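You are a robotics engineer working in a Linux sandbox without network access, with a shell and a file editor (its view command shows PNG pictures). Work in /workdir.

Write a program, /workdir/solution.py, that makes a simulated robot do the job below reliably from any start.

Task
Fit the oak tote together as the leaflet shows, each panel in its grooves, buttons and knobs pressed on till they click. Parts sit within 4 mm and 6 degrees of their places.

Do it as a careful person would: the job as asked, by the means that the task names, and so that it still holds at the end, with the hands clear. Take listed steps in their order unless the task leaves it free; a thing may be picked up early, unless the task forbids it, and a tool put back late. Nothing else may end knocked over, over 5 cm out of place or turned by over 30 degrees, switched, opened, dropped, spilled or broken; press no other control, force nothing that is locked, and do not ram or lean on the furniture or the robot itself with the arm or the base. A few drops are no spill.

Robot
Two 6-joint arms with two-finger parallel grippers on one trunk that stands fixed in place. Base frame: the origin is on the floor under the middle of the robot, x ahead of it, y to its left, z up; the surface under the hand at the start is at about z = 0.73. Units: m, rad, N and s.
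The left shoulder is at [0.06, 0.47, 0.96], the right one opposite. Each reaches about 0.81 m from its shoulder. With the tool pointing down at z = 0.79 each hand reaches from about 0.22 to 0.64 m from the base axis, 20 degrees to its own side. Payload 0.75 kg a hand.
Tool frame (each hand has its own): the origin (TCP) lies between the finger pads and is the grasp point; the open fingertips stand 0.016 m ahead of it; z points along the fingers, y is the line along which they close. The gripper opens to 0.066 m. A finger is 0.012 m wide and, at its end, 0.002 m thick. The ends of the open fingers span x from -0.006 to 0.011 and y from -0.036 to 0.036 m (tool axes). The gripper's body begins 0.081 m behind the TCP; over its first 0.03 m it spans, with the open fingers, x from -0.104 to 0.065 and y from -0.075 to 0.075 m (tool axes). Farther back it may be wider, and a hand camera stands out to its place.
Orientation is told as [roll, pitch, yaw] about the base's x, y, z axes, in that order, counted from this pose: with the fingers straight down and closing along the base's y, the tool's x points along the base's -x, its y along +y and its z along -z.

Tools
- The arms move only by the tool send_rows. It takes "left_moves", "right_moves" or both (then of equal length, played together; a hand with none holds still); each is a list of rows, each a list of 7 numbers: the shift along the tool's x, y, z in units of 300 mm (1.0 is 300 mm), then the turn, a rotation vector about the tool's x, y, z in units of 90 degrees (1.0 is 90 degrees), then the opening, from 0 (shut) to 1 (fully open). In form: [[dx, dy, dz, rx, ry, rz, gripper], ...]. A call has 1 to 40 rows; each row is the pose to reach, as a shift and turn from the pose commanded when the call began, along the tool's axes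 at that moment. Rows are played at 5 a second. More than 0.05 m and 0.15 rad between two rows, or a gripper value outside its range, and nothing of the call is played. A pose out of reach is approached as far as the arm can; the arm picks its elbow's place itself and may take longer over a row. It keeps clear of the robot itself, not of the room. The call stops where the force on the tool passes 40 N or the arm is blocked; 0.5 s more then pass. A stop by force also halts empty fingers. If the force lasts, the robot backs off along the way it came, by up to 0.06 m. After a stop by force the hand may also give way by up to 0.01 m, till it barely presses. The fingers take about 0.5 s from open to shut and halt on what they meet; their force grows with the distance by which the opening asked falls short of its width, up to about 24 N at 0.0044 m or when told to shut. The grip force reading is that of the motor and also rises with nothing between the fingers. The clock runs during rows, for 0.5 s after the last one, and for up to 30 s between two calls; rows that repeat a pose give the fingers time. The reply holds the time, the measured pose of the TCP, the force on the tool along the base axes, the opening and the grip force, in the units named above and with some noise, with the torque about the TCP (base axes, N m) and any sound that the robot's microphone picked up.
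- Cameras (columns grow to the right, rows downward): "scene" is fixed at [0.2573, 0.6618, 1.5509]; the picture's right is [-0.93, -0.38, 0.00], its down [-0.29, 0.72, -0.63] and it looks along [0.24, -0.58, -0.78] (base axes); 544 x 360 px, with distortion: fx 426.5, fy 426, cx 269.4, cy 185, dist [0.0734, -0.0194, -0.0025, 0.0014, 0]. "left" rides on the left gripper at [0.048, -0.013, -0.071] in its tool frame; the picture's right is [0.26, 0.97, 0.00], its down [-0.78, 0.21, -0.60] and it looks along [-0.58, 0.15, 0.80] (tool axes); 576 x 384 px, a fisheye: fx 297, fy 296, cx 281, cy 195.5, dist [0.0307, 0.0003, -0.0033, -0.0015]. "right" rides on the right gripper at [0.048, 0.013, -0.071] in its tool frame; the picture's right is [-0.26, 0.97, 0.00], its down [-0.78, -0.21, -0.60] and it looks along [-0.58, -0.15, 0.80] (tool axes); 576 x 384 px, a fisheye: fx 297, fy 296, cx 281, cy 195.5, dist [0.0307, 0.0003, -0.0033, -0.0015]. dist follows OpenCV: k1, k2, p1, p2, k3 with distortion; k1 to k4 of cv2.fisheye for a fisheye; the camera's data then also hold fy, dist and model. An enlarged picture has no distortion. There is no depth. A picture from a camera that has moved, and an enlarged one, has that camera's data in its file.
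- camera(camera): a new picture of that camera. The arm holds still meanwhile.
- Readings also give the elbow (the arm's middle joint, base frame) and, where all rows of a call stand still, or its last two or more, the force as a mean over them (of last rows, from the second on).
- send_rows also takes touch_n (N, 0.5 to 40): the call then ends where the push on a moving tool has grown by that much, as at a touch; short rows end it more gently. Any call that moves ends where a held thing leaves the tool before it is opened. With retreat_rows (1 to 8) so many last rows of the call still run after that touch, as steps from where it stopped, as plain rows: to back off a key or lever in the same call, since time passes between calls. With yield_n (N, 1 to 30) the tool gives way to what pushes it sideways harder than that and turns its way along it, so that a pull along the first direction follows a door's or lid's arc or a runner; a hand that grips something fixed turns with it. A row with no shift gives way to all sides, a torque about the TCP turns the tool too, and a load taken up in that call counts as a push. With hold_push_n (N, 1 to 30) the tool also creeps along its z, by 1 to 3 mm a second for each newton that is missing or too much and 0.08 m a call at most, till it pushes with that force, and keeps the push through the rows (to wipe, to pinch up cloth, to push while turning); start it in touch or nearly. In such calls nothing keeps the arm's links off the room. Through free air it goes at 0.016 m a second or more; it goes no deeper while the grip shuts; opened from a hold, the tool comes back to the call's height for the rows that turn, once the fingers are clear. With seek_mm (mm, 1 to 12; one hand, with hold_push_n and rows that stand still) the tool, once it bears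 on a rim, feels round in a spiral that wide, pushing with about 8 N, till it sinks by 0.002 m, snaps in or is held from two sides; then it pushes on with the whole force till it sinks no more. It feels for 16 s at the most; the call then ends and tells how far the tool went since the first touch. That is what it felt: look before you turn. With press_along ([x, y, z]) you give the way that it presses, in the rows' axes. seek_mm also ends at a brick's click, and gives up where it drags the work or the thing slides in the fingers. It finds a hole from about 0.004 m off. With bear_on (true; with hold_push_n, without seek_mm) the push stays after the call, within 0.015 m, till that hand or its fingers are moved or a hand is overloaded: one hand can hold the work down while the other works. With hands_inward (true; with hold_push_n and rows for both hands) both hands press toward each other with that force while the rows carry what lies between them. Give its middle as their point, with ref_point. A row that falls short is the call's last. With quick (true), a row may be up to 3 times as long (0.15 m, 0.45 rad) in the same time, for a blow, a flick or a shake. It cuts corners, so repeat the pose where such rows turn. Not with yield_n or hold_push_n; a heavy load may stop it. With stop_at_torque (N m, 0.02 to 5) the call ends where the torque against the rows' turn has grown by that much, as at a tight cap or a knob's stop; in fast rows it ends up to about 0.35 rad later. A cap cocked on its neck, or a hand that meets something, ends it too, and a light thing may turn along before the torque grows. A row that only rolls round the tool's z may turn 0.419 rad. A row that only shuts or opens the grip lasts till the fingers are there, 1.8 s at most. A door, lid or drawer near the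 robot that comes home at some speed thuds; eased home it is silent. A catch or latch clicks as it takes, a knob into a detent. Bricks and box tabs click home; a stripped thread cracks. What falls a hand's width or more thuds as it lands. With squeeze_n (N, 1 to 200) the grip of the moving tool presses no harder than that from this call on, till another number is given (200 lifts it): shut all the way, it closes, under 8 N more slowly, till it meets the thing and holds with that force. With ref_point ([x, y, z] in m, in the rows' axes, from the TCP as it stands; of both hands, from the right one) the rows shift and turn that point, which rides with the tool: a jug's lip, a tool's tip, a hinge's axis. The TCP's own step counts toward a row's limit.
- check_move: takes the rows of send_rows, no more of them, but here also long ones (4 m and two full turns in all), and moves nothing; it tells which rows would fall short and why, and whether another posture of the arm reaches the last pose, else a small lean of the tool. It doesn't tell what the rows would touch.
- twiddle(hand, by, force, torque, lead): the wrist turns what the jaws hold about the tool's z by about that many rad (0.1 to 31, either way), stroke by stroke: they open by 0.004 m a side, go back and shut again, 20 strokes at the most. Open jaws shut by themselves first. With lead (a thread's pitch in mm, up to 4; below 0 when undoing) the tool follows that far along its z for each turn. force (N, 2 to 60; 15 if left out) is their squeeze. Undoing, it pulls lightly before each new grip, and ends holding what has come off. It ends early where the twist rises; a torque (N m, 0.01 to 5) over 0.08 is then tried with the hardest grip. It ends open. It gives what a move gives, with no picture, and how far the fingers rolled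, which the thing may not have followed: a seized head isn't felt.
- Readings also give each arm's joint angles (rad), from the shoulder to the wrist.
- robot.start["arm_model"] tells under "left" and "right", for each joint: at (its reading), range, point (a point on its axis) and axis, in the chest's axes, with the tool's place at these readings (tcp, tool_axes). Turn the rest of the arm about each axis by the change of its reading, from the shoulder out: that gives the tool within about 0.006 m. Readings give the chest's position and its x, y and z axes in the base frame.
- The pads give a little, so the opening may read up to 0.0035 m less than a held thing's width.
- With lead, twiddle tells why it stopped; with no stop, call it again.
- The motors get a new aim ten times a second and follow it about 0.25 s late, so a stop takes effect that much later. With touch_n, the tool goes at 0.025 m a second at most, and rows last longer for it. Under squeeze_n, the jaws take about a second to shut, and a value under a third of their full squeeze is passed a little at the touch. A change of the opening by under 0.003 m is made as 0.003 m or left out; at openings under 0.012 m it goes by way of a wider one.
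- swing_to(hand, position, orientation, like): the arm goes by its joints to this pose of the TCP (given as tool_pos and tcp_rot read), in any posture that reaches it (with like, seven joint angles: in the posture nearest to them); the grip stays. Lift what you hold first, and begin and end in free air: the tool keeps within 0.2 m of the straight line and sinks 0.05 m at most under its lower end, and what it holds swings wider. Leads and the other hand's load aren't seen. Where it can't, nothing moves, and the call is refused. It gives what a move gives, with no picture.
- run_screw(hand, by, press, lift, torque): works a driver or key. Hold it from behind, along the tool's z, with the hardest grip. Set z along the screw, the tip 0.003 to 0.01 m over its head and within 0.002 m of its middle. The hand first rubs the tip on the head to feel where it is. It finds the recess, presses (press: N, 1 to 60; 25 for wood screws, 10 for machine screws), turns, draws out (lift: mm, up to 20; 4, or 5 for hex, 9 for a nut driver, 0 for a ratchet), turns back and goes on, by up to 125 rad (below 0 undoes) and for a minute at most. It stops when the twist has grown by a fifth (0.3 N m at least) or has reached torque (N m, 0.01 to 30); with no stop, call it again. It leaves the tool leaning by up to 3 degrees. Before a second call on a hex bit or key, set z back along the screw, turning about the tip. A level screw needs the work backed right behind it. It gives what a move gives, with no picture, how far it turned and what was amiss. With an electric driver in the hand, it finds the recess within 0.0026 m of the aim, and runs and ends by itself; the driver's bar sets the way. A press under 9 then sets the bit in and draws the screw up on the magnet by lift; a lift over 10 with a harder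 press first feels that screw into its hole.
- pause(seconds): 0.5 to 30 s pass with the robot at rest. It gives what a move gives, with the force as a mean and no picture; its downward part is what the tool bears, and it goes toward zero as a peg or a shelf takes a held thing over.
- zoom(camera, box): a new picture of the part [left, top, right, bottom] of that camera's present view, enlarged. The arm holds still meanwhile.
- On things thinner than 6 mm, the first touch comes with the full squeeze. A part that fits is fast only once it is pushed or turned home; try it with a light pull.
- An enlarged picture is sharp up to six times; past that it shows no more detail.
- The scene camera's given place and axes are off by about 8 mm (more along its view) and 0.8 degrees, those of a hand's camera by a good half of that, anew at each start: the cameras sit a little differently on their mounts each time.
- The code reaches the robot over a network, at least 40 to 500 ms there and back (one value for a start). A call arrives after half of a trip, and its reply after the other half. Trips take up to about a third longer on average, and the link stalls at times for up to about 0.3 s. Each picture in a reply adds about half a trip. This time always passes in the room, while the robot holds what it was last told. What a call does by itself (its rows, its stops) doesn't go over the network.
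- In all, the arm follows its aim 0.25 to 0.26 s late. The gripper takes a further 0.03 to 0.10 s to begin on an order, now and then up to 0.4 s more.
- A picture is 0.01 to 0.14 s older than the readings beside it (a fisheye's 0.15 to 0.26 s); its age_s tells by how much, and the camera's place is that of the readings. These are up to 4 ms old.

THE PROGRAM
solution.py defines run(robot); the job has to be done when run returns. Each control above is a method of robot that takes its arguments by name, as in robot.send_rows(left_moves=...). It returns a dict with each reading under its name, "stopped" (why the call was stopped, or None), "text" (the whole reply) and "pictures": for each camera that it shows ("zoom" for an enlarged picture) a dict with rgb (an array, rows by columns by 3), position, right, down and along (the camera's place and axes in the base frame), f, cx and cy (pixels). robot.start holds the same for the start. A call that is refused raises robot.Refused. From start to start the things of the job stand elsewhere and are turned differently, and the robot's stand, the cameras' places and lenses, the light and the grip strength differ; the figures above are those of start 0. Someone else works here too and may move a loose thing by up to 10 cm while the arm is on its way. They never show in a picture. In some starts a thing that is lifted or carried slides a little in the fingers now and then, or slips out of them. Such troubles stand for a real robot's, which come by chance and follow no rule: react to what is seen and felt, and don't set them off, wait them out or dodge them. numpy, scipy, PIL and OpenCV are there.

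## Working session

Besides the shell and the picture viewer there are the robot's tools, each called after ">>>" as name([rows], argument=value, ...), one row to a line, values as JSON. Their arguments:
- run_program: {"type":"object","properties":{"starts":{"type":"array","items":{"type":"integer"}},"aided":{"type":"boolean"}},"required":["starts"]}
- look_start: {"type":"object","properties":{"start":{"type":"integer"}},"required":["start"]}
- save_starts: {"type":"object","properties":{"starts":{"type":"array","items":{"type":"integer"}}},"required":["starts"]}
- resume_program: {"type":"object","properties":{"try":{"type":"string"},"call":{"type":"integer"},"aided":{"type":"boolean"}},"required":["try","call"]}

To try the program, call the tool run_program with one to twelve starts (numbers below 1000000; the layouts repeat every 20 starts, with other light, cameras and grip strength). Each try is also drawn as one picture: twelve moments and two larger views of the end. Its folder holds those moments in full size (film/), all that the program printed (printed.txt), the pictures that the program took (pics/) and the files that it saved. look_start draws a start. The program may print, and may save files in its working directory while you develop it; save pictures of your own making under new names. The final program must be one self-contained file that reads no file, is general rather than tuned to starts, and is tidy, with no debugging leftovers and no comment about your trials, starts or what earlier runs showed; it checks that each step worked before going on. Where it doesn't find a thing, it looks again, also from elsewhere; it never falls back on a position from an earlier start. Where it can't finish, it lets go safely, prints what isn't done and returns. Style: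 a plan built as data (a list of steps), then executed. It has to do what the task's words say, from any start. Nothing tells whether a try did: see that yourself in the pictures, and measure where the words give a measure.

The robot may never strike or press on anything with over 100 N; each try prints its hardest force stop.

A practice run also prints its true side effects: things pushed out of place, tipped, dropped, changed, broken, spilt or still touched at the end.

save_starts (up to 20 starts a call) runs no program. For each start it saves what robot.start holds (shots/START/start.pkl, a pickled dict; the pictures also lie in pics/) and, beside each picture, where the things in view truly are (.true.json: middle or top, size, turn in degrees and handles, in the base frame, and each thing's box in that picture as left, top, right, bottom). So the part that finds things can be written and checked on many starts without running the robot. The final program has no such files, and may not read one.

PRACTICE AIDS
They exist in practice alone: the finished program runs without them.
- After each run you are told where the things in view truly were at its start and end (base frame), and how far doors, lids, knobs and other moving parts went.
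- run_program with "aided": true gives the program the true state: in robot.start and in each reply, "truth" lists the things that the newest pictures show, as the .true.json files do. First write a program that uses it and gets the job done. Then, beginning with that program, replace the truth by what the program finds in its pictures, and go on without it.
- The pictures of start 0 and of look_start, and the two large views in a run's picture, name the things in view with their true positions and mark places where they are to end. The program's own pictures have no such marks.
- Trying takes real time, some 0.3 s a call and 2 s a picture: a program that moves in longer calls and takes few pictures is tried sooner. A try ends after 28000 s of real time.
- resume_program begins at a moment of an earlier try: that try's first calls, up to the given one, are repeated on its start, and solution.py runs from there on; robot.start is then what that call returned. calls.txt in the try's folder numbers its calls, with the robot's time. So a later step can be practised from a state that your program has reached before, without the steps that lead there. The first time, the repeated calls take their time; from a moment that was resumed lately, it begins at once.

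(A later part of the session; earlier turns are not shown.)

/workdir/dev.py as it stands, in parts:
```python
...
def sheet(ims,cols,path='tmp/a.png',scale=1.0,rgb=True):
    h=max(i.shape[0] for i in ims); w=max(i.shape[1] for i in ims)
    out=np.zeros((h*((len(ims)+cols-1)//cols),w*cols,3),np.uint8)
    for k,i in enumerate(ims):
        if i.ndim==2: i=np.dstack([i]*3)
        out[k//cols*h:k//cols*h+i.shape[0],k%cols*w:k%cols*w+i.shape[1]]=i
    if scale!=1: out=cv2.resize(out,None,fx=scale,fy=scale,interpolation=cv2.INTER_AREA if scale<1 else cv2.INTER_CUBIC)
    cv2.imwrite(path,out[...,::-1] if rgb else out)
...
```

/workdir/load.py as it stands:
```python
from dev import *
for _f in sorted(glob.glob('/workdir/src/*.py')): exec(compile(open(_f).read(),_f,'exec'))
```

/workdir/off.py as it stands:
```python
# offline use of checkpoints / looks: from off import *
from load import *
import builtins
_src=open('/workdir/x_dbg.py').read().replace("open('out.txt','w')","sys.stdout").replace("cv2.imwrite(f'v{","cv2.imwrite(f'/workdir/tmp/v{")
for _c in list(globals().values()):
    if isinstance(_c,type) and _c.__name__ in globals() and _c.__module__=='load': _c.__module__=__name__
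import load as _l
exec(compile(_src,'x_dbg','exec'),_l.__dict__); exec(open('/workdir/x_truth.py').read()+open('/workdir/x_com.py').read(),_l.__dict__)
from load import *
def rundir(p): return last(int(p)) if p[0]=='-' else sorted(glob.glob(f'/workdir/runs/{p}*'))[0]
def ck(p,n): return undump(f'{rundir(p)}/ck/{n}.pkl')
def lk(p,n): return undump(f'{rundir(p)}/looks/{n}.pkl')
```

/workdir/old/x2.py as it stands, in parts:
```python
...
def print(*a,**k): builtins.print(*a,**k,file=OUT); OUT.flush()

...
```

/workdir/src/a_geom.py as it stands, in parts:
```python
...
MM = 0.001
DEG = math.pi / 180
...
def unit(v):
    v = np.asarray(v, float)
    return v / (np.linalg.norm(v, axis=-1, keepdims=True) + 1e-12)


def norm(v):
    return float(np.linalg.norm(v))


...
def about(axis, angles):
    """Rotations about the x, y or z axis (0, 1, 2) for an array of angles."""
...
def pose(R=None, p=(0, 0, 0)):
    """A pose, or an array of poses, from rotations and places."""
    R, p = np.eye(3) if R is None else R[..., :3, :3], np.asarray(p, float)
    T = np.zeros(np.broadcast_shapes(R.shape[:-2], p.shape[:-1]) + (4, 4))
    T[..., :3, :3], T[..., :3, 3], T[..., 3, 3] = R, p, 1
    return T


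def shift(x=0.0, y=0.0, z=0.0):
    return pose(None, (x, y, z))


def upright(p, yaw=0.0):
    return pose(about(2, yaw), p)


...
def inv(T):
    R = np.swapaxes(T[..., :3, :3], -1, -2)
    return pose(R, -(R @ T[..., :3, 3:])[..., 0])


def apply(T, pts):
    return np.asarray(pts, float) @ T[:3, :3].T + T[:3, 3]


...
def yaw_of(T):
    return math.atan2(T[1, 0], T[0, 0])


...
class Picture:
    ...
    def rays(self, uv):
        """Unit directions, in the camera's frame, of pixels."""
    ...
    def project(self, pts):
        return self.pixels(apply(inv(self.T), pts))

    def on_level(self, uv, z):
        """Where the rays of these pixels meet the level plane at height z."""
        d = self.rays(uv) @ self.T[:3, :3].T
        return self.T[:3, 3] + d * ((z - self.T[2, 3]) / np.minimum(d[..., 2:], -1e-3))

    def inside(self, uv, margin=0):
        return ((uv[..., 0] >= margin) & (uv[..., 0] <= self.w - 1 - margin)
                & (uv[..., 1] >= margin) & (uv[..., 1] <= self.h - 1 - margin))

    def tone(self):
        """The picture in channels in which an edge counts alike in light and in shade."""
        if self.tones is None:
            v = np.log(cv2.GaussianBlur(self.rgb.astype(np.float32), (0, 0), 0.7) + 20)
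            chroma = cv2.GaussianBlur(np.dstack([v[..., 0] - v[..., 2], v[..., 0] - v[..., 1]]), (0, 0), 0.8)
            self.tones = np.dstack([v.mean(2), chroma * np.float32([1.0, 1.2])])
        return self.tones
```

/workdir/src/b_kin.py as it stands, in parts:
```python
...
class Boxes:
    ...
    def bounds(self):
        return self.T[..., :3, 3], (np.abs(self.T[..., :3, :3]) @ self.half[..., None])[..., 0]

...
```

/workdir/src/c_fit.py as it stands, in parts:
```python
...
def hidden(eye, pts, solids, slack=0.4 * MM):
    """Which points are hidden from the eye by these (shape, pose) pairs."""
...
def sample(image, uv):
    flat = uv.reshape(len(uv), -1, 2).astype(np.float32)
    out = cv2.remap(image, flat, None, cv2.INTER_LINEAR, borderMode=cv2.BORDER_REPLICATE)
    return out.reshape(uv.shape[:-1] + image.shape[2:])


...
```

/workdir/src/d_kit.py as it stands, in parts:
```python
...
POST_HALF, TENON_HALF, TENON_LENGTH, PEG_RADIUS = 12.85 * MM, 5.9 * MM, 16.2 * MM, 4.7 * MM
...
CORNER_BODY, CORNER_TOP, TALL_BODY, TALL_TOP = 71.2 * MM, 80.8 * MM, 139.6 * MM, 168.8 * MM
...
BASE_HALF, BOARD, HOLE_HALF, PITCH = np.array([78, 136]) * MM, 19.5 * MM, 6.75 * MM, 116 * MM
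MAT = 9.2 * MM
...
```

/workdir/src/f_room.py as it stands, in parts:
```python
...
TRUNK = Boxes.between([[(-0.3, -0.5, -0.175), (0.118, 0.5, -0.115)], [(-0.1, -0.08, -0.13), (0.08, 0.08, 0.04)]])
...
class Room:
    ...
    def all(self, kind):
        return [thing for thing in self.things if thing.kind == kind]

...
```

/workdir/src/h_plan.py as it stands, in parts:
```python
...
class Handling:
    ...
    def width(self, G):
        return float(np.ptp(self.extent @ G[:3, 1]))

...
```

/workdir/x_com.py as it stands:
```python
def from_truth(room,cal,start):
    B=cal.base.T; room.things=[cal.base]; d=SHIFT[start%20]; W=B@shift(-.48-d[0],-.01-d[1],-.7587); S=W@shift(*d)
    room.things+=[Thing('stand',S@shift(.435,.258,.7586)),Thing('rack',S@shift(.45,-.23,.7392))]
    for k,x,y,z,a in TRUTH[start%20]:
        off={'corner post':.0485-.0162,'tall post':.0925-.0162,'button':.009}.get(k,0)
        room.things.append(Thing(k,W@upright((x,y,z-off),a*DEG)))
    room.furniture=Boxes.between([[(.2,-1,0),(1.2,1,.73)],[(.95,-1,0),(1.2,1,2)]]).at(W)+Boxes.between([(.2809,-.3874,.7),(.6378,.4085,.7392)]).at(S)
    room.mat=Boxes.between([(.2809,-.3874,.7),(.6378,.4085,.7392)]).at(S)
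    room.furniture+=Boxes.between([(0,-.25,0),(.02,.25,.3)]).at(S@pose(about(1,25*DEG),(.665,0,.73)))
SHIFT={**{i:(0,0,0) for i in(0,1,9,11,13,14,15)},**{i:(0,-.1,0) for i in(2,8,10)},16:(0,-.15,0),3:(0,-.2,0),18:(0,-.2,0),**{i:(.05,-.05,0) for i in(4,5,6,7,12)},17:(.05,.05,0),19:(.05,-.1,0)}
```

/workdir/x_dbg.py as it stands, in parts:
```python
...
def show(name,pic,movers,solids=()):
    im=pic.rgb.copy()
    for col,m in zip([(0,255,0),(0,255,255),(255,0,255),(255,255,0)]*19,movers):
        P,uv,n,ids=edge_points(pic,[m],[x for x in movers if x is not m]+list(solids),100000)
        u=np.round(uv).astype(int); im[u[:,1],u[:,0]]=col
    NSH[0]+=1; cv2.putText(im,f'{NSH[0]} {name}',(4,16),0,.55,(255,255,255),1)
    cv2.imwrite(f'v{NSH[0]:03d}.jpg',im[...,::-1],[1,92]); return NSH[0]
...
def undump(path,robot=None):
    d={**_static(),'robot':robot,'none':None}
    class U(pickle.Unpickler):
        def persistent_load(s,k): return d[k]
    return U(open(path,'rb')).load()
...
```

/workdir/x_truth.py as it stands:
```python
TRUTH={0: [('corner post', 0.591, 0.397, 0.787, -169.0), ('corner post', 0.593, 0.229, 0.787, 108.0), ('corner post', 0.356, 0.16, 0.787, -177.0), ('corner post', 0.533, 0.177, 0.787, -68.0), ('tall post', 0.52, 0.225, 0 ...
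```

>>> run_program(starts=[1,2,3,7,10,11,12,14,16,19])

```text
start 1: the program ran to its end; ended at 152 s after 62 calls; force stops 0; side effects: none; picture: runs/024_start1/film.png
truly, at the start (base frame, m): corner post middle [0.571, 0.217, 0.787], turned -99.0 degrees; corner post middle [0.44, 0.457, 0.754], turned 147.0 degrees; corner post middle [0.629, 0.241, 0.787], turned -39.0 degrees; corner post middle [0.271, 0.362, 0.778], turned -55.0 degrees; tall post middle [0.52, 0.225, 0.835], turned -90.0 degrees; tall post middle [0.52, 0.291, 0.835], turned -90.0 degrees; ply panel middle [0.335, -0.23, 0.778], turned -90.0 degrees; ply panel middle [0.381, -0.23, 0.778], turned -90.0 degrees; ply panel middle [0.427, -0.23, 0.778], turned -90.0 degrees; ply panel middle [0.473, -0.23, 0.778], turned -90.0 degrees; ply panel middle [0.519, -0.23, 0.778], turned -90.0 degrees; ply panel middle [0.565, -0.23, 0.778], turned -90.0 degrees; carrying bar middle [0.342, -0.07, 0.749], turned 112.0 degrees; red button middle [0.409, 0.186, 0.748], turned -28.0 degrees; red button middle [0.303, 0.288, 0.748], turned 88.0 degrees; red button middle [0.605, 0.359, 0.748], turned 87.0 degrees
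truly, at the end (base frame, m): corner post middle [0.571, 0.217, 0.787], turned -99.0 degrees; corner post middle [0.44, 0.457, 0.754], turned 147.0 degrees; corner post middle [0.629, 0.241, 0.787], turned -39.0 degrees; corner post middle [0.271, 0.362, 0.778], turned -55.0 degrees; tall post middle [0.52, 0.225, 0.835], turned -90.0 degrees; tall post middle [0.52, 0.291, 0.835], turned -90.0 degrees; ply panel middle [0.335, -0.23, 0.778], turned -90.0 degrees; ply panel middle [0.381, -0.23, 0.778], turned -90.0 degrees; ply panel middle [0.427, -0.23, 0.778], turned -90.0 degrees; ply panel middle [0.473, -0.23, 0.778], turned -90.0 degrees; ply panel middle [0.519, -0.23, 0.778], turned -90.0 degrees; ply panel middle [0.565, -0.23, 0.778], turned -90.0 degrees; carrying bar middle [0.342, -0.07, 0.749], turned 112.0 degrees; red button middle [0.409, 0.186, 0.748], turned -28.0 degrees; red button middle [0.303, 0.288, 0.748], turned 88.0 degrees; red button middle [0.605, 0.359, 0.748], turned 87.0 degrees

start 2: the program ran to its end; ended at 139 s after 62 calls; force stops 0; side effects: none; picture: runs/024_start2/film.png
truly, at the start (base frame, m): corner post middle [0.307, -0.138, 0.787], turned -28.0 degrees; corner post middle [0.296, 0.326, 0.778], turned 145.0 degrees; corner post middle [0.495, 0.357, 0.752], turned 83.0 degrees; corner post middle [0.306, -0.029, 0.787], turned -6.0 degrees; tall post middle [0.52, 0.125, 0.835], turned -90.0 degrees; tall post middle [0.52, 0.191, 0.835], turned -90.0 degrees; ply panel middle [0.335, -0.33, 0.778], turned -90.0 degrees; ply panel middle [0.381, -0.33, 0.778], turned -90.0 degrees; ply panel middle [0.427, -0.33, 0.778], turned -90.0 degrees; ply panel middle [0.473, -0.33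, 0.778], turned -90.0 degrees; ply panel middle [0.519, -0.33, 0.778], turned -90.0 degrees; ply panel middle [0.565, -0.33, 0.778], turned -90.0 degrees; carrying bar middle [0.289, -0.303, 0.749], turned -92.0 degrees; red button middle [0.303, 0.134, 0.748], turned 31.0 degrees; red button middle [0.545, 0.078, 0.748], turned -7.0 degrees; red button middle [0.353, 0.307, 0.748], turned -178.0 degrees
truly, at the end (base frame, m): corner post middle [0.307, -0.138, 0.787], turned -28.0 degrees; corner post middle [0.296, 0.326, 0.778], turned 145.0 degrees; corner post middle [0.495, 0.357, 0.752], turned 83.0 degrees; corner post middle [0.306, -0.029, 0.787], turned -6.0 degrees; tall post middle [0.52, 0.125, 0.835], turned -90.0 degrees; tall post middle [0.52, 0.191, 0.835], turned -90.0 degrees; ply panel middle [0.335, -0.33, 0.778], turned -90.0 degrees; ply panel middle [0.381, -0.33, 0.778], turned -90.0 degrees; ply panel middle [0.427, -0.33, 0.778], turned -90.0 degrees; ply panel middle [0.473, -0.33, 0.778], turned -90.0 degrees; ply panel middle [0.519, -0.33, 0.778], turned -90.0 degrees; ply panel middle [0.565, -0.33, 0.778], turned -90.0 degrees; carrying bar middle [0.289, -0.303, 0.749], turned -92.0 degrees; red button middle [0.303, 0.134, 0.748], turned 31.0 degrees; red button middle [0.545, 0.078, 0.748], turned -7.0 degrees; red button middle [0.353, 0.307, 0.748], turned -178.0 degrees

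start 3: the program ran to its end; ended at 148 s after 62 calls; force stops 0; side effects: none; picture: runs/024_start3/film.png
truly, at the start (base frame, m): corner post middle [0.366, -0.27, 0.787], turned -29.0 degrees; corner post middle [0.347, -0.05, 0.752], turned -16.0 degrees; corner post middle [0.606, -0.094, 0.787], turned -8.0 degrees; corner post middle [0.545, 0.186, 0.787], turned -72.0 degrees; tall post middle [0.52, 0.025, 0.835], turned -90.0 degrees; tall post middle [0.52, 0.091, 0.835], turned -90.0 degrees; ply panel middle [0.335, -0.43, 0.778], turned -90.0 degrees; ply panel middle [0.381, -0.43, 0.778], turned -90.0 degrees; ply panel middle [0.427, -0.43, 0.778], turned -90.0 degrees; ply panel middle [0.473, -0.43, 0.778], turned -90.0 degrees; ply panel middle [0.519, -0.43, 0.778], turned -90.0 degrees; ply panel middle [0.565, -0.43, 0.778], turned -90.0 degrees; carrying bar middle [0.255, -0.076, 0.743], turned -89.0 degrees; red button middle [0.285, 0.14, 0.748], turned -174.0 degrees; red button middle [0.605, 0.072, 0.748], turned 90.0 degrees; red button middle [0.463, 0.218, 0.745], turned 152.0 degrees
truly, at the end (base frame, m): corner post middle [0.366, -0.27, 0.787], turned -29.0 degrees; corner post middle [0.347, -0.05, 0.752], turned -16.0 degrees; corner post middle [0.606, -0.094, 0.787], turned -8.0 degrees; corner post middle [0.545, 0.186, 0.787], turned -72.0 degrees; tall post middle [0.52, 0.025, 0.835], turned -90.0 degrees; tall post middle [0.52, 0.091, 0.835], turned -90.0 degrees; ply panel middle [0.335, -0.43, 0.778], turned -90.0 degrees; ply panel middle [0.381, -0.43, 0.778], turned -90.0 degrees; ply panel middle [0.427, -0.43, 0.778], turned -90.0 degrees; ply panel middle [0.473,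 -0.43, 0.778], turned -90.0 degrees; ply panel middle [0.519, -0.43, 0.778], turned -90.0 degrees; ply panel middle [0.565, -0.43, 0.778], turned -90.0 degrees; carrying bar middle [0.255, -0.076, 0.743], turned -89.0 degrees; red button middle [0.285, 0.14, 0.748], turned -174.0 degrees; red button middle [0.605, 0.072, 0.748], turned 90.0 degrees; red button middle [0.463, 0.218, 0.745], turned 152.0 degrees

start 7: the program ran to its end; ended at 143 s after 62 calls; force stops 0; side effects: none; picture: runs/024_start7/film.png
truly, at the start (base frame, m): corner post middle [0.532, 0.294, 0.787], turned -128.0 degrees; corner post middle [0.422, 0.287, 0.787], turned 95.0 degrees; corner post middle [0.743, 0.262, 0.743], turned 96.0 degrees; corner post middle [0.389, 0.122, 0.787], turned -98.0 degrees; tall post middle [0.57, 0.175, 0.835], turned -90.0 degrees; tall post middle [0.57, 0.241, 0.835], turned -90.0 degrees; ply panel middle [0.385, -0.28, 0.778], turned -90.0 degrees; ply panel middle [0.431, -0.28, 0.778], turned -90.0 degrees; ply panel middle [0.477, -0.28, 0.778], turned -90.0 degrees; ply panel middle [0.523, -0.28, 0.778], turned -90.0 degrees; ply panel middle [0.569, -0.28, 0.778], turned -90.0 degrees; ply panel middle [0.615, -0.28, 0.778], turned -90.0 degrees; carrying bar middle [0.37, -0.026, 0.749], turned 63.0 degrees; red button middle [0.441, 0.127, 0.748], turned 103.0 degrees; red button middle [0.4, 0.38, 0.739], turned 64.0 degrees; red button middle [0.625, 0.153, 0.748], turned 157.0 degrees
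truly, at the end (base frame, m): corner post middle [0.532, 0.294, 0.787], turned -128.0 degrees; corner post middle [0.422, 0.287, 0.787], turned 95.0 degrees; corner post middle [0.743, 0.262, 0.743], turned 96.0 degrees; corner post middle [0.389, 0.122, 0.787], turned -98.0 degrees; tall post middle [0.57, 0.175, 0.835], turned -90.0 degrees; tall post middle [0.57, 0.241, 0.835], turned -90.0 degrees; ply panel middle [0.385, -0.28, 0.778], turned -90.0 degrees; ply panel middle [0.431, -0.28, 0.778], turned -90.0 degrees; ply panel middle [0.477, -0.28, 0.778], turned -90.0 degrees; ply panel middle [0.523, -0.28, 0.778], turned -90.0 degrees; ply panel middle [0.569, -0.28, 0.778], turned -90.0 degrees; ply panel middle [0.615, -0.28, 0.778], turned -90.0 degrees; carrying bar middle [0.37, -0.026, 0.749], turned 63.0 degrees; red button middle [0.441, 0.127, 0.748], turned 103.0 degrees; red button middle [0.4, 0.38, 0.739], turned 64.0 degrees; red button middle [0.625, 0.153, 0.748], turned 157.0 degrees

start 10: the program ran to its end; ended at 142 s after 62 calls; force stops 0; side effects: none; picture: runs/024_start10/film.png
truly, at the start (base frame, m): corner post middle [0.295, 0.052, 0.787], turned 51.0 degrees; corner post middle [0.606, 0.035, 0.787], turned 112.0 degrees; corner post middle [0.702, 0.26, 0.743], turned -49.0 degrees; corner post middle [0.327, 0.296, 0.787], turned -22.0 degrees; tall post middle [0.52, 0.125, 0.835], turned -90.0 degrees; tall post middle [0.52, 0.191, 0.835], turned -90.0 degrees; ply panel middle [0.335, -0.33, 0.778], turned -90.0 degrees; ply panel middle [0.381, -0.33, 0.778], turned -90.0 degrees; ply panel middle [0.427, -0.33, 0.778], turned -90.0 degrees; ply panel middle [0.473, -0.33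, 0.778], turned -90.0 degrees; ply panel middle [0.519, -0.33, 0.778], turned -90.0 degrees; ply panel middle [0.565, -0.33, 0.778], turned -90.0 degrees; carrying bar middle [0.318, -0.101, 0.749], turned 118.0 degrees; red button middle [0.581, 0.251, 0.748], turned -165.0 degrees; red button middle [0.434, 0.296, 0.748], turned -132.0 degrees; red button middle [0.27, 0.219, 0.744], turned 134.0 degrees
truly, at the end (base frame, m): corner post middle [0.295, 0.052, 0.787], turned 51.0 degrees; corner post middle [0.606, 0.035, 0.787], turned 112.0 degrees; corner post middle [0.702, 0.26, 0.743], turned -49.0 degrees; corner post middle [0.327, 0.296, 0.787], turned -22.0 degrees; tall post middle [0.52, 0.125, 0.835], turned -90.0 degrees; tall post middle [0.52, 0.191, 0.835], turned -90.0 degrees; ply panel middle [0.335, -0.33, 0.778], turned -90.0 degrees; ply panel middle [0.381, -0.33, 0.778], turned -90.0 degrees; ply panel middle [0.427, -0.33, 0.778], turned -90.0 degrees; ply panel middle [0.473, -0.33, 0.778], turned -90.0 degrees; ply panel middle [0.519, -0.33, 0.778], turned -90.0 degrees; ply panel middle [0.565, -0.33, 0.778], turned -90.0 degrees; carrying bar middle [0.318, -0.101, 0.749], turned 118.0 degrees; red button middle [0.581, 0.251, 0.748], turned -165.0 degrees; red button middle [0.434, 0.296, 0.748], turned -132.0 degrees; red button middle [0.27, 0.219, 0.744], turned 134.0 degrees

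start 11: the program ran to its end; ended at 164 s after 62 calls; force stops 0; side effects: none; picture: runs/024_start11/film.png
truly, at the start (base frame, m): corner post middle [0.308, 0.007, 0.787], turned -101.0 degrees; corner post middle [0.431, 0.19, 0.787], turned -3.0 degrees; corner post middle [0.595, 0.07, 0.787], turned -124.0 degrees; corner post middle [0.38, 0.423, 0.778], turned -122.0 degrees; tall post middle [0.52, 0.225, 0.835], turned -90.0 degrees; tall post middle [0.52, 0.291, 0.835], turned -90.0 degrees; ply panel middle [0.335, -0.23, 0.778], turned -90.0 degrees; ply panel middle [0.381, -0.23, 0.778], turned -90.0 degrees; ply panel middle [0.427, -0.23, 0.778], turned -90.0 degrees; ply panel middle [0.473, -0.23, 0.778], turned -90.0 degrees; ply panel middle [0.519, -0.23, 0.778], turned -90.0 degrees; ply panel middle [0.565, -0.23, 0.778], turned -90.0 degrees; carrying bar middle [0.254, -0.174, 0.743], turned 87.0 degrees; red button middle [0.462, 0.427, 0.739], turned -177.0 degrees; red button middle [0.646, 0.33, 0.746], turned -142.0 degrees; red button middle [0.341, 0.155, 0.748], turned 84.0 degrees
truly, at the end (base frame, m): corner post middle [0.308, 0.007, 0.787], turned -101.0 degrees; corner post middle [0.431, 0.19, 0.787], turned -3.0 degrees; corner post middle [0.595, 0.07, 0.787], turned -124.0 degrees; corner post middle [0.38, 0.423, 0.778], turned -122.0 degrees; tall post middle [0.52, 0.225, 0.835], turned -90.0 degrees; tall post middle [0.52, 0.291, 0.835], turned -90.0 degrees; ply panel middle [0.335, -0.23, 0.778], turned -90.0 degrees; ply panel middle [0.381, -0.23, 0.778], turned -90.0 degrees; ply panel middle [0.427, -0.23, 0.778], turned -90.0 degrees; ply panel middle [0.473,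 -0.23, 0.778], turned -90.0 degrees; ply panel middle [0.519, -0.23, 0.778], turned -90.0 degrees; ply panel middle [0.565, -0.23, 0.778], turned -90.0 degrees; carrying bar middle [0.254, -0.174, 0.743], turned 87.0 degrees; red button middle [0.462, 0.427, 0.739], turned -177.0 degrees; red button middle [0.646, 0.33, 0.746], turned -142.0 degrees; red button middle [0.341, 0.155, 0.748], turned 84.0 degrees

start 12: the program ran to its end; ended at 147 s after 62 calls; force stops 0; side effects: none; picture: runs/024_start12/film.png
truly, at the start (base frame, m): corner post middle [0.415, 0.393, 0.748], turned 11.0 degrees; corner post middle [0.452, 0.329, 0.752], turned 142.0 degrees; corner post middle [0.636, -0.028, 0.787], turned 1.0 degrees; corner post middle [0.638, 0.178, 0.787], turned 128.0 degrees; tall post middle [0.57, 0.175, 0.835], turned -90.0 degrees; tall post middle [0.57, 0.241, 0.835], turned -90.0 degrees; ply panel middle [0.385, -0.28, 0.778], turned -90.0 degrees; ply panel middle [0.431, -0.28, 0.778], turned -90.0 degrees; ply panel middle [0.477, -0.28, 0.778], turned -90.0 degrees; ply panel middle [0.523, -0.28, 0.778], turned -90.0 degrees; ply panel middle [0.569, -0.28, 0.778], turned -90.0 degrees; ply panel middle [0.615, -0.28, 0.778], turned -90.0 degrees; carrying bar middle [0.415, 0.066, 0.749], turned -82.0 degrees; red button middle [0.677, 0.238, 0.748], turned -3.0 degrees; red button middle [0.317, 0.063, 0.744], turned 27.0 degrees; red button middle [0.484, 0.28, 0.748], turned -4.0 degrees
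truly, at the end (base frame, m): corner post middle [0.415, 0.393, 0.748], turned 11.0 degrees; corner post middle [0.452, 0.329, 0.752], turned 142.0 degrees; corner post middle [0.636, -0.028, 0.787], turned 1.0 degrees; corner post middle [0.638, 0.178, 0.787], turned 128.0 degrees; tall post middle [0.57, 0.175, 0.835], turned -90.0 degrees; tall post middle [0.57, 0.241, 0.835], turned -90.0 degrees; ply panel middle [0.385, -0.28, 0.778], turned -90.0 degrees; ply panel middle [0.431, -0.28, 0.778], turned -90.0 degrees; ply panel middle [0.477, -0.28, 0.778], turned -90.0 degrees; ply panel middle [0.523, -0.28, 0.778], turned -90.0 degrees; ply panel middle [0.569, -0.28, 0.778], turned -90.0 degrees; ply panel middle [0.615, -0.28, 0.778], turned -90.0 degrees; carrying bar middle [0.415, 0.066, 0.749], turned -82.0 degrees; red button middle [0.677, 0.238, 0.748], turned -3.0 degrees; red button middle [0.317, 0.063, 0.744], turned 27.0 degrees; red button middle [0.484, 0.28, 0.748], turned -4.0 degrees

start 14: the program ran to its end; ended at 164 s after 62 calls; force stops 0; side effects: none; picture: runs/024_start14/film.png
truly, at the start (base frame, m): corner post middle [0.485, 0.332, 0.787], turned 103.0 degrees; corner post middle [0.683, 0.207, 0.747], turned -73.0 degrees; corner post middle [0.306, 0.312, 0.787], turned 78.0 degrees; corner post middle [0.349, 0.082, 0.787], turned -26.0 degrees; tall post middle [0.52, 0.225, 0.835], turned -90.0 degrees; tall post middle [0.52, 0.291, 0.835], turned -90.0 degrees; ply panel middle [0.335, -0.23, 0.778], turned -90.0 degrees; ply panel middle [0.381, -0.23, 0.778], turned -90.0 degrees; ply panel middle [0.427, -0.23, 0.778], turned -90.0 degrees; ply panel middle [0.473, -0.23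, 0.778], turned -90.0 degrees; ply panel middle [0.519, -0.23, 0.778], turned -90.0 degrees; ply panel middle [0.565, -0.23, 0.778], turned -90.0 degrees; carrying bar middle [0.297, -0.028, 0.749], turned -79.0 degrees; red button middle [0.606, 0.386, 0.748], turned -141.0 degrees; red button middle [0.592, 0.089, 0.748], turned 173.0 degrees; red button middle [0.602, 0.293, 0.748], turned 9.0 degrees
truly, at the end (base frame, m): corner post middle [0.485, 0.332, 0.787], turned 103.0 degrees; corner post middle [0.683, 0.207, 0.747], turned -73.0 degrees; corner post middle [0.306, 0.312, 0.787], turned 78.0 degrees; corner post middle [0.349, 0.082, 0.787], turned -26.0 degrees; tall post middle [0.52, 0.225, 0.835], turned -90.0 degrees; tall post middle [0.52, 0.291, 0.835], turned -90.0 degrees; ply panel middle [0.335, -0.23, 0.778], turned -90.0 degrees; ply panel middle [0.381, -0.23, 0.778], turned -90.0 degrees; ply panel middle [0.427, -0.23, 0.778], turned -90.0 degrees; ply panel middle [0.473, -0.23, 0.778], turned -90.0 degrees; ply panel middle [0.519, -0.23, 0.778], turned -90.0 degrees; ply panel middle [0.565, -0.23, 0.778], turned -90.0 degrees; carrying bar middle [0.297, -0.028, 0.749], turned -79.0 degrees; red button middle [0.606, 0.386, 0.748], turned -141.0 degrees; red button middle [0.592, 0.089, 0.748], turned 173.0 degrees; red button middle [0.588, 0.235, 0.748], turned -65.0 degrees

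start 16: the program ran to its end; ended at 179 s after 62 calls; force stops 0; side effects: none; picture: runs/024_start16/film.png
truly, at the start (base frame, m): corner post middle [0.551, 0.249, 0.787], turned 60.0 degrees; corner post middle [0.453, 0.234, 0.752], turned -179.0 degrees; corner post middle [0.288, 0.181, 0.787], turned 74.0 degrees; corner post middle [0.446, 0.009, 0.767], turned 90.0 degrees; tall post middle [0.52, 0.075, 0.835], turned -90.0 degrees; tall post middle [0.52, 0.141, 0.835], turned -90.0 degrees; ply panel middle [0.335, -0.38, 0.778], turned -90.0 degrees; ply panel middle [0.381, -0.38, 0.778], turned -90.0 degrees; ply panel middle [0.427, -0.38, 0.778], turned -90.0 degrees; ply panel middle [0.473, -0.38, 0.778], turned -90.0 degrees; ply panel middle [0.519, -0.38, 0.778], turned -90.0 degrees; ply panel middle [0.565, -0.38, 0.778], turned -90.0 degrees; carrying bar middle [0.358, -0.14, 0.749], turned -92.0 degrees; red button middle [0.649, 0.082, 0.745], turned 75.0 degrees; red button middle [0.593, 0.138, 0.748], turned -150.0 degrees; red button middle [0.615, 0.23, 0.748], turned -10.0 degrees
truly, at the end (base frame, m): corner post middle [0.551, 0.249, 0.787], turned 60.0 degrees; corner post middle [0.453, 0.234, 0.752], turned -179.0 degrees; corner post middle [0.288, 0.181, 0.787], turned 74.0 degrees; corner post middle [0.446, 0.009, 0.767], turned 90.0 degrees; tall post middle [0.52, 0.075, 0.835], turned -90.0 degrees; tall post middle [0.52, 0.141, 0.835], turned -90.0 degrees; ply panel middle [0.335, -0.38, 0.778], turned -90.0 degrees; ply panel middle [0.381, -0.38, 0.778], turned -90.0 degrees; ply panel middle [0.427, -0.38, 0.778], turned -90.0 degrees; ply panel middle [0.473, -0.38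, 0.778], turned -90.0 degrees; ply panel middle [0.519, -0.38, 0.778], turned -90.0 degrees; ply panel middle [0.565, -0.38, 0.778], turned -90.0 degrees; carrying bar middle [0.358, -0.14, 0.749], turned -92.0 degrees; red button middle [0.649, 0.082, 0.745], turned 75.0 degrees; red button middle [0.603, 0.027, 0.748], turned -180.0 degrees; red button middle [0.593, 0.138, 0.748], turned -150.0 degrees

start 19: the program ran to its end; ended at 145 s after 62 calls; force stops 0; side effects: none; picture: runs/024_start19/film.png
truly, at the start (base frame, m): corner post middle [0.633, 0.285, 0.787], turned -86.0 degrees; corner post middle [0.331, -0.032, 0.787], turned -175.0 degrees; corner post middle [0.657, 0.138, 0.787], turned 110.0 degrees; corner post middle [0.618, 0.084, 0.787], turned -143.0 degrees; tall post middle [0.57, 0.125, 0.835], turned -90.0 degrees; tall post middle [0.57, 0.191, 0.835], turned -90.0 degrees; ply panel middle [0.385, -0.33, 0.778], turned -90.0 degrees; ply panel middle [0.431, -0.33, 0.778], turned -90.0 degrees; ply panel middle [0.477, -0.33, 0.778], turned -90.0 degrees; ply panel middle [0.523, -0.33, 0.778], turned -90.0 degrees; ply panel middle [0.569, -0.33, 0.778], turned -90.0 degrees; ply panel middle [0.615, -0.33, 0.778], turned -90.0 degrees; carrying bar middle [0.321, 0.132, 0.747], turned 100.0 degrees; red button middle [0.481, 0.321, 0.744], turned 108.0 degrees; red button middle [0.663, 0.209, 0.748], turned 14.0 degrees; red button middle [0.416, 0.269, 0.748], turned 97.0 degrees
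truly, at the end (base frame, m): corner post middle [0.633, 0.285, 0.787], turned -86.0 degrees; corner post middle [0.331, -0.032, 0.787], turned -175.0 degrees; corner post middle [0.657, 0.138, 0.787], turned 110.0 degrees; corner post middle [0.618, 0.084, 0.787], turned -143.0 degrees; tall post middle [0.57, 0.125, 0.835], turned -90.0 degrees; tall post middle [0.57, 0.191, 0.835], turned -90.0 degrees; ply panel middle [0.385, -0.33, 0.778], turned -90.0 degrees; ply panel middle [0.431, -0.33, 0.778], turned -90.0 degrees; ply panel middle [0.477, -0.33, 0.778], turned -90.0 degrees; ply panel middle [0.523, -0.33, 0.778], turned -90.0 degrees; ply panel middle [0.569, -0.33, 0.778], turned -90.0 degrees; ply panel middle [0.615, -0.33, 0.778], turned -90.0 degrees; carrying bar middle [0.321, 0.132, 0.747], turned 100.0 degrees; red button middle [0.481, 0.321, 0.744], turned 108.0 degrees; red button middle [0.663, 0.209, 0.748], turned 14.0 degrees; red button middle [0.416, 0.269, 0.748], turned 97.0 degrees
```

```bash
cd /workdir; for d in runs/024*; do echo $d $(grep sight $d/out.txt | awk '{print $3}' | tr '\n' ' '); grep -v sight $d/out.txt | cut -c1-200; done
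```

```text
runs/024_start1 0.82/78 0.82/80 0.87/82 0.83/76 0.83/82 0.80/78 0.83/81 0.88/78 0.81/82 0.83/83
[24 t54 cpu4] 10 [480.2   9.7 759.2] -0.09398610345063228
[62 t152 cpu5] 28
runs/024_start10 0.86/73 0.86/86 0.87/83 0.79/77 0.84/84 0.75/67 0.81/74 0.86/82 0.83/80 0.86/86
[24 t49 cpu4] 10 [473.9 -93.5 758.6] -0.4173697544922163
[62 t142 cpu5] 28
runs/024_start11 0.86/81 0.84/83 0.87/82 0.86/88 0.86/85 0.75/70 0.83/79 0.80/76 0.77/73 0.82/81
[24 t58 cpu4] 10 [481.1   9.8 758.5] 0.19495758473109354
[62 t164 cpu5] 28
runs/024_start12 0.85/75 0.85/83 0.88/84 0.84/81 0.84/82 0.81/72 0.82/81 0.87/82 0.82/81 0.84/81
[24 t52 cpu4] 10 [521.8 -42.2 757.9] -0.24068069729022495
[62 t147 cpu5] 28
runs/024_start14 0.83/79 0.81/80 0.83/79 0.84/76 0.82/82 0.76/74 0.82/77 0.85/76 0.80/76 0.83/82
[24 t61 cpu4] 10 [481.    7.4 759.8] 0.00212770819581041
[62 t164 cpu5] 28
runs/024_start16 0.76/67 0.78/76 0.80/80 0.75/72 0.78/78 0.77/68 0.80/70 0.84/76 0.80/69 0.80/77
[24 t65 cpu4] 10 [ 474.9 -141.5  757.5] 0.04542670335512924
[62 t179 cpu5] 28
runs/024_start19 0.86/74 0.85/83 0.85/89 0.81/74 0.85/84 0.78/73 0.81/80 0.81/75 0.82/79 0.83/81
[24 t52 cpu4] 10 [527.5 -93.8 758.4] -0.1629070614055359
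[62 t145 cpu5] 28
runs/024_start2 0.83/78 0.82/81 0.82/78 0.79/83 0.81/80 0.78/76 0.81/72 0.84/80 0.80/75 0.83/79
[24 t48 cpu4] 10 [481.2 -92.9 758.1] -0.18119060657221828
[62 t139 cpu5] 28
runs/024_start3 0.84/73 0.80/85 0.84/89 0.84/88 0.80/86 0.81/78 0.81/81 0.84/76 0.80/78 0.82/80
[24 t51 cpu4] 10 [ 477.9 -191.8  757.8] -0.14993738343019908
[62 t148 cpu5] 28
runs/024_start7 0.84/75 0.84/84 0.88/83 0.85/89 0.84/84 0.81/80 0.82/81 0.88/86 0.84/82 0.84/81
[24 t51 cpu4] 10 [528.  -37.6 759.4] 0.24658145351768213
[62 t143 cpu5] 28
```

```bash
cd /workdir
export OMP_NUM_THREADS=1 OPENBLAS_NUM_THREADS=1; cat > t_l.py <<'E'
from off import *
np.set_printoptions(precision=1,suppress=True)
job,base,pics=undump('runs/024_start14/survey.pkl')
B=base.T
# leaflet plane sweep: find slope and foot
def ortho(P):
    out=[]
    for p in pics:
        uv=p.project(P); C=apply(inv(p.T),P); ok=p.inside(uv,2)&(C[...,2]>.02)
        h=hidden(p.T[:3,3],P.reshape(-1,3),[(s,p.T@T) for s,T in p.screens]).reshape(ok.shape)
        im=sample(p.rgb,uv).astype(float); im[~ok|h]=np.nan; out.append(im)
    return np.array(out)
import warnings; warnings.simplefilter('ignore')
ims=[]
g=np.stack(np.meshgrid(np.arange(.32,-.3,-.002),np.arange(.55,-.55,-.002),indexing='ij'),-1)
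P=apply(B,np.dstack([g,np.full(g.shape[:2],-BOARD-MAT)])); ims.append(np.nan_to_num(np.nanmedian(ortho(P),0)).astype(np.uint8))
g=np.stack(np.meshgrid(np.arange(.36,-.03,-.002),np.arange(.35,-.35,-.002),indexing='ij'),-1)
best=[]
for a in (20,25,30,35,40):
  for x in (.18,.19,.2,.21):
    P=apply(B@pose(about(1,a*DEG),(x,0,-BOARD-MAT)),np.dstack([0*g[::2,::2,0],g[::2,::2,1],g[::2,::2,0]]))
    o=np.log(ortho(P)[:,25:85,45:130].mean(-1)+10); o=np.diff(o,axis=2); best.append((np.nanmean(np.abs(o-np.nanmean(o,0)))/np.nanmean(np.abs(o)),a,x))
best.sort(); print(best[:4]); _,a,x=best[0]
P=apply(B@pose(about(1,a*DEG),(x,0,-BOARD-MAT)),np.dstack([0*g[...,0],g[...,1],g[...,0]])); ims.append(np.nan_to_num(np.nanmedian(ortho(P),0)).astype(np.uint8))
sheet(ims,1,scale=2)
E
python t_l.py
```

```text
[(np.float64(0.988904027555042), 35, 0.21), (np.float64(0.9995096947891298), 40, 0.2), (np.float64(1.0016079223290084), 35, 0.2), (np.float64(1.014413122969299), 40, 0.19)]
```

View /workdir/tmp/a.png

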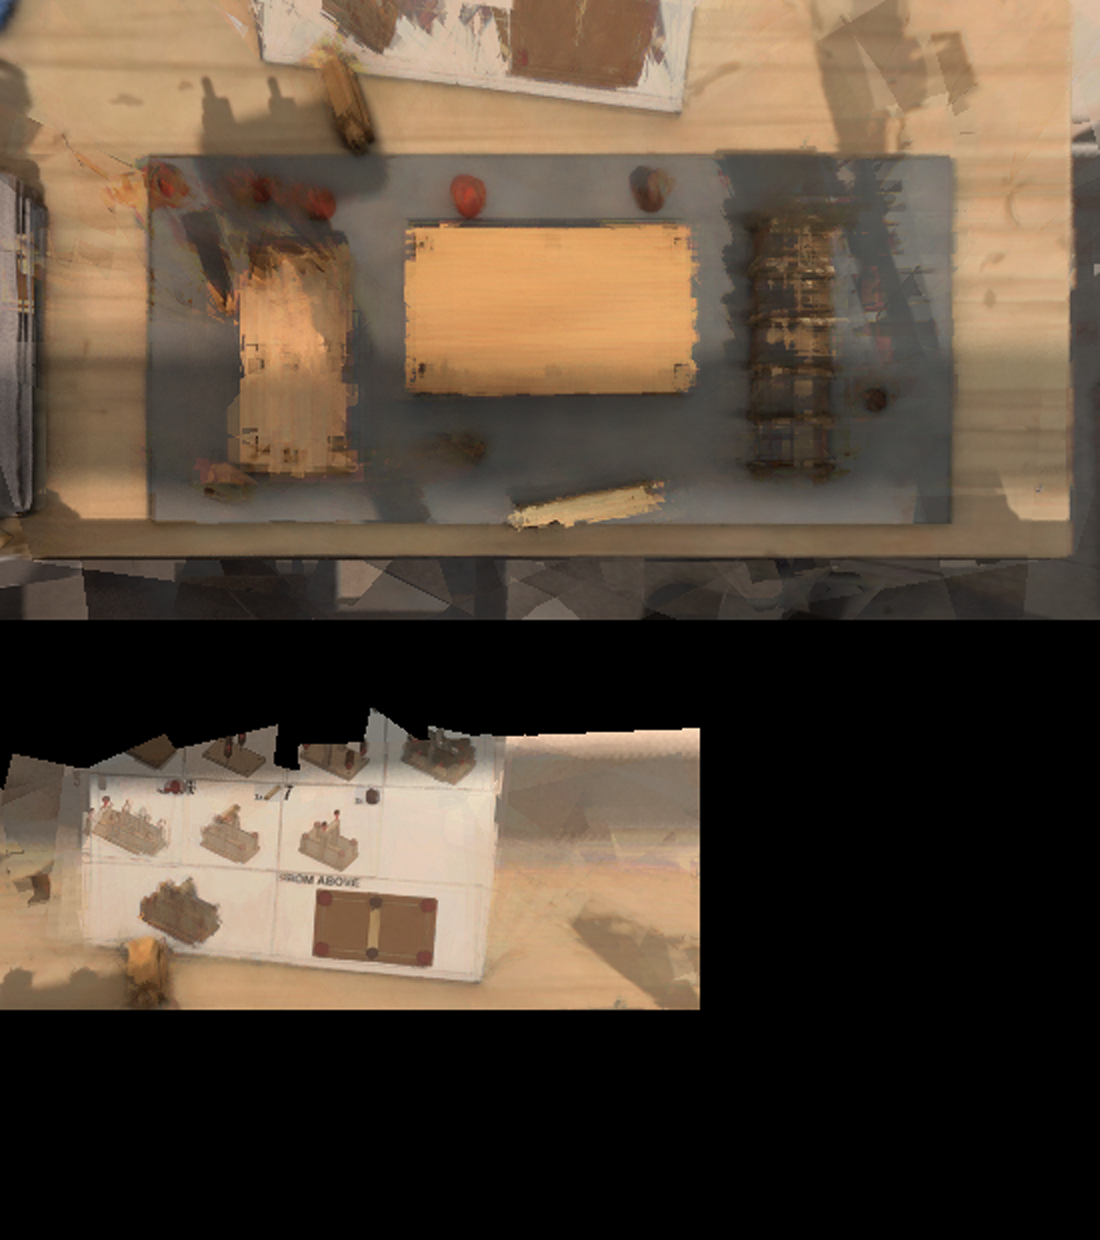

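```bash
cd /workdir && cat > src/g_plan_view.py <<'E'


# --------------------------------------------------------------------------------------
# Many pictures laid over each other on level planes, to find what stands on the table
# --------------------------------------------------------------------------------------
CELL, BINS = 2 * MM, 12


def open_pixels(pic):
    """Where in a picture the robot's own hands do not show."""
    uv = np.stack(np.meshgrid(np.arange(3.5, pic.w, 8), np.arange(3.5, pic.h, 8)), -1)
    covered = hidden(np.zeros(3), 0.3 * pic.rays(uv).reshape(-1, 3), pic.screens, -2 * MM).reshape(uv.shape[:2])
    return cv2.resize(cv2.dilate(covered.astype(np.uint8), None), (pic.w, pic.h), interpolation=cv2.INTER_NEAREST) == 0


def edge_pixels(pic, allowed):
    """Pixels on edges, with the edges' directions and strengths."""
    gx, gy = (cv2.Sobel(pic.tone(), cv2.CV_32F, *order, scale=1 / 8) for order in ((1, 0), (0, 1)))
    xx, yy, xy = (gx * gx).sum(2), (gy * gy).sum(2), (gx * gy).sum(2)
    angle, size = np.arctan2(2 * xy, xx - yy) / 2, np.sqrt(np.hypot(2 * xy, xx - yy))
    dx, dy = ((2000 * size * f(angle)).astype(np.int16) for f in (np.cos, np.sin))
    v, u = np.nonzero((cv2.Canny(dx, dy, 25, 45, L2gradient=True) > 0) & allowed)
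    return (np.column_stack([u, v]).astype(float), np.column_stack([-np.sin(angle[v, u]), np.cos(angle[v, u])]),
            size[v, u] / (size[v, u] + 0.025))


def redness(pic):
    """High on the painted buttons, middling on the knobs and low on wood and mat, in any light."""
    v = np.log(cv2.GaussianBlur(pic.rgb.astype(np.float32), (0, 0), 1.0) + 6)
    red = v[..., 0] + v[..., 2] - 2 * v[..., 1]
    return np.minimum(red - np.median(red), v[..., 0] - v[..., 1] - 0.05)


class PlanView:
    def __init__(self, pics, lowest, highest):
        self.pics, self.lowest = pics, np.array(lowest[:2])
        self.size = tuple(np.ceil((np.array(highest[:2]) - self.lowest) / CELL).astype(int))
        self.xy = self.lowest + CELL * np.stack(np.indices(self.size), -1)
        self.open = [open_pixels(pic) for pic in pics]
        self.edges = [edge_pixels(pic, allowed) for pic, allowed in zip(pics, self.open)]
        self.levels = {}

    def views(self, z, step=1):
        """For each picture, the pixels of the cells at height z, and which of the cells it shows well."""
        P = np.insert(self.xy[::step, ::step], 2, z, -1)
        for pic, allowed in zip(self.pics, self.open):
            uv, ray = pic.project(P), P - pic.T[:3, 3]
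            shown = pic.inside(uv, 2) & (ray @ pic.T[:3, 2] > 0.02) & (np.hypot(ray[..., 0], ray[..., 1]) < -1.7 * ray[..., 2])
            yield uv, shown & (sample(allowed.astype(np.uint8), uv) > 0)

    def level(self, z):
        """For each direction and cell at height z, the share of the pictures that show such an edge there."""
        key = round(z / MM)
        if key not in self.levels:
            total, count = np.zeros((BINS,) + self.size, np.float32), np.zeros(self.size, np.float32)
            for pic, (uv, along, strength), (_, shown) in zip(self.pics, self.edges, self.views(z, 4)):
                shown = np.kron(shown, np.ones((4, 4), bool))[:self.size[0], :self.size[1]]
                at = pic.on_level(uv, z)[:, :2]
                along = unit(pic.on_level(uv + along, z)[:, :2] - at)
                turn, votes = np.arctan2(along[:, 1], along[:, 0]) * BINS / math.pi, np.zeros_like(total)
                for aside, weight in ((-0.9, 0.7), (0.9, 0.7), (-0.35, 1), (0.35, 1)):
                    cells = np.round((at - self.lowest) / CELL + aside * along[:, ::-1] * (1, -1)).astype(int)
                    on = ((cells >= 0) & (cells < self.size)).all(1)
                    for near in (np.floor(turn[on]), np.ceil(turn[on])):
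                        votes[near.astype(int) % BINS, cells[on, 0], cells[on, 1]] = weight * strength[on]
                total += votes * shown
                count += shown
            self.levels[key] = total / (count + 1)
        return self.levels[key]

    def line(self, edges, middle, direction, half):
        """The mean of the edges along a line at that offset from each cell."""
        n = int(np.clip(half / CELL, 2, 24))
        steps = np.round((middle + np.outer((np.arange(n) + 0.5) / n * 2 - 1, direction) * half) / CELL).astype(int)
        pad = np.abs(steps).max()
        plane = np.pad(edges[round(math.atan2(direction[1], direction[0]) * BINS / math.pi) % BINS], pad)
        return sum(plane[i:i + self.size[0], j:j + self.size[1]] for i, j in steps + pad) / n

    def peaks(self, score, most, apart):
        top = (score == cv2.dilate(score, np.ones((2 * int(apart / CELL) + 1,) * 2, np.uint8))) & (score > 0)
        return [tuple(cell) for cell in np.argwhere(top)[np.argsort(-score[top])[:most]]]

    def outlines(self, z, half, most, swing=90 * DEG, allowed=True):
        """The best places, as (score, pose) pairs, for a level rectangle at height z, or a line if it has no width."""
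        swing = min(swing, 45 * DEG) if half[0] == half[1] else swing
        yaws = np.linspace(-swing, swing, int(swing * max(half) / CELL / 1.1) + 4, endpoint=False)
        best, turn, edges = np.zeros(self.size, np.float32), np.zeros(self.size), self.level(z)
        for yaw in yaws:
            axes = about(2, yaw)[:2, :2].T
            sides = [(self.line(edges, side * half[1 - k] * axes[1 - k], axes[k], half[k]), half[k] ** 0.5)
                     for k in (0, 1) for side in (-1, 1) if half[k]]
            score = np.exp(sum(np.log(side + 0.03) * weight for side, weight in sides) / sum(w for _, w in sides))
            turn[score > best] = yaw
            best = np.maximum(best, score).astype(np.float32)
        return [(best[c], upright((*self.xy[c], z), turn[c])) for c in self.peaks(best * allowed, most, 0.012)]

    def blobs(self, z, radius, low, high, most):
        """The best places for a round thing at height z whose redness lies between the bounds."""
        total, count = 0, 0
        for pic, (uv, shown) in zip(self.pics, self.views(z)):
            red = sample(redness(pic), uv)
            total, count = total + ((red > low) & (red < high) & shown), count + shown
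        score = cv2.GaussianBlur((total / (count + 1)).astype(np.float32), (0, 0), 0.45 * radius / CELL)
        return [(score[c], shift(*self.xy[c], z)) for c in self.peaks(score, most, radius)]
E
export OMP_NUM_THREADS=1 OPENBLAS_NUM_THREADS=1; cat > t_d1.py <<'E'
from off import *
np.set_printoptions(precision=0,suppress=True)
import time
for n in map(int,sys.argv[1:]):
    job,base,pics=undump(f'runs/024_start{n}/survey.pkl'); B=base.T; d=SHIFT[n]; W=shift(.48+d[0],.01+d[1],.7587)@inv(B)
    t=time.time(); pv=PlanView(pics,B[:3,3]-(.27,.5,0),B[:3,3]+(.33,.52,0)); mat=B[2,3]-BOARD; tab=mat-MAT
    def rep(name,c,kind=None):
        out=[]
        for s,T in c:
            p=(W@T)[:3,3]; ok=min([norm(p[:2]-t[1:3]) for t in TRUTH[n] if t[0]==kind],default=1)<.014
            out.append(f"{'*' if ok else ''}{s*100:.0f}"+('' if kind else f"{p[:2]*1e3}{yaw_of(T)/DEG:.0f}"))
        print(f'  {name:14s}',*out,f'({time.time()-t:.0f}s)')
    print(n)
    rep('mat',pv.outlines(mat,(.1785,.398),2,10*DEG))
    rep('stand',pv.outlines(mat+BOARD,(.11,.0544),2))
    rep('leaflet',pv.outlines(tab,(0,.21),3,20*DEG,pv.xy[...,0]>B[0,3]+.18))
    rep('panel',pv.outlines(mat+.0745,(.0495,.0025),8),'panel')
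    rep('tall',pv.outlines(mat+BOARD+TALL_BODY,(POST_HALF,)*2,4),'tall post')
    for z in (tab,mat): rep('up',pv.outlines(z+.0874,(POST_HALF,)*2,7),'corner post')
    for z in (tab,mat,mat+.01,mat+.02): rep('lying',pv.outlines(z+.0257,(.0356,POST_HALF),6),'corner post')
    for z in (tab,mat): rep('bar',pv.outlines(z+.019,(.073,.013),3),'bar')
    rep('bar side',pv.outlines(tab+.026,(.073,.0096),3),'bar')
    rep('button',pv.blobs(mat+.007,.016,.42,9,6),'button'); rep('knob',pv.blobs(mat+.012,.013,.1,.42,4))
E
python t_d1.py 1 12 16
```

```text
1
  mat            53[460.  10.]-0 41[458. 122.]0 (4s)
  stand          67[434. 258.]0 50[398. 258.]0 (6s)
  leaflet        63[710. -68.]-8 61[714. -42.]-7 59[ 706. -112.]-7 (7s)
  panel          *64 *59 *59 *59 *57 *55 45 45 (8s)
  tall           *47 *46 43 39 (8s)
  up             *55 37 *37 *36 35 34 34 (9s)
  up             *49 *42 *41 35 35 34 33 (10s)
  lying          *49 41 40 40 39 39 (10s)
  lying          *48 46 45 42 42 41 (11s)
  lying          *46 41 39 39 38 37 (12s)
  lying          *38 37 37 36 36 36 (13s)
  bar            *54 43 41 (14s)
  bar            *75 54 51 (14s)
  bar side       *57 50 49 (15s)
  button         *82 81 *77 *64 0 (16s)
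  knob           81[ 527. -386.]0 72[ 288. -258.]0 60[ 710. -120.]0 59[ 696. -222.]0 (16s)
12
  mat            49[508. -40.]-0 36[510.  72.]-0 (3s)
  stand          59[483. 210.]0 47[447. 210.]0 (4s)
  leaflet        69[772.  31.]-4 61[775.  91.]-4 57[777. 135.]-3 (4s)
  panel          *63 *61 *60 *59 *58 *56 48 44 (5s)
  tall           *53 *49 35 34 (6s)
  up             *33 33 *32 32 32 31 31 (6s)
  up             *53 *45 34 32 32 31 31 (7s)
  lying          *54 *42 41 41 39 38 (7s)
  lying          *57 *49 39 38 36 36 (8s)
  lying          36 *36 *36 34 33 32 (9s)
  lying          36 35 *34 33 32 32 (10s)
  bar            *57 48 41 (11s)
  bar            *71 55 54 (12s)
  bar side       *59 51 47 (13s)
  button         *78 74 *72 *35 0 (14s)
  knob           87[ 413. -162.]0 85[ 715. -177.]0 63[ 770. -131.]0 62[776. -29.]0 (15s)
16
  mat            57[ 460. -140.]-0 41[460. -30.]-0 (3s)
  stand          63[434. 108.]0 49[398. 108.]0 (5s)
  leaflet        66[ 690. -124.]2 62[688. -86.]2 61[ 692. -172.]2 (7s)
  panel          *67 *64 *62 *62 *60 *59 51 51 (8s)
  tall           *53 *50 43 41 (9s)
  up             42 41 41 38 38 38 37 (10s)
  up             *54 *42 40 38 37 37 37 (11s)
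  lying          *51 *44 43 43 41 40 (13s)
  lying          *64 *51 46 44 44 44 (14s)
  lying          47 *46 46 *44 43 42 (15s)
  lying          44 42 42 *42 42 41 (16s)
  bar            *63 43 42 (18s)
  bar            *80 57 54 (19s)
  bar side       *62 55 49 (20s)
  button         76 *68 *68 *61 1 0 (21s)
  knob           78[ 492. -498.]0 78[ 618. -320.]0 58[ 698. -282.]0 54[ 696. -180.]0 (22s)
```

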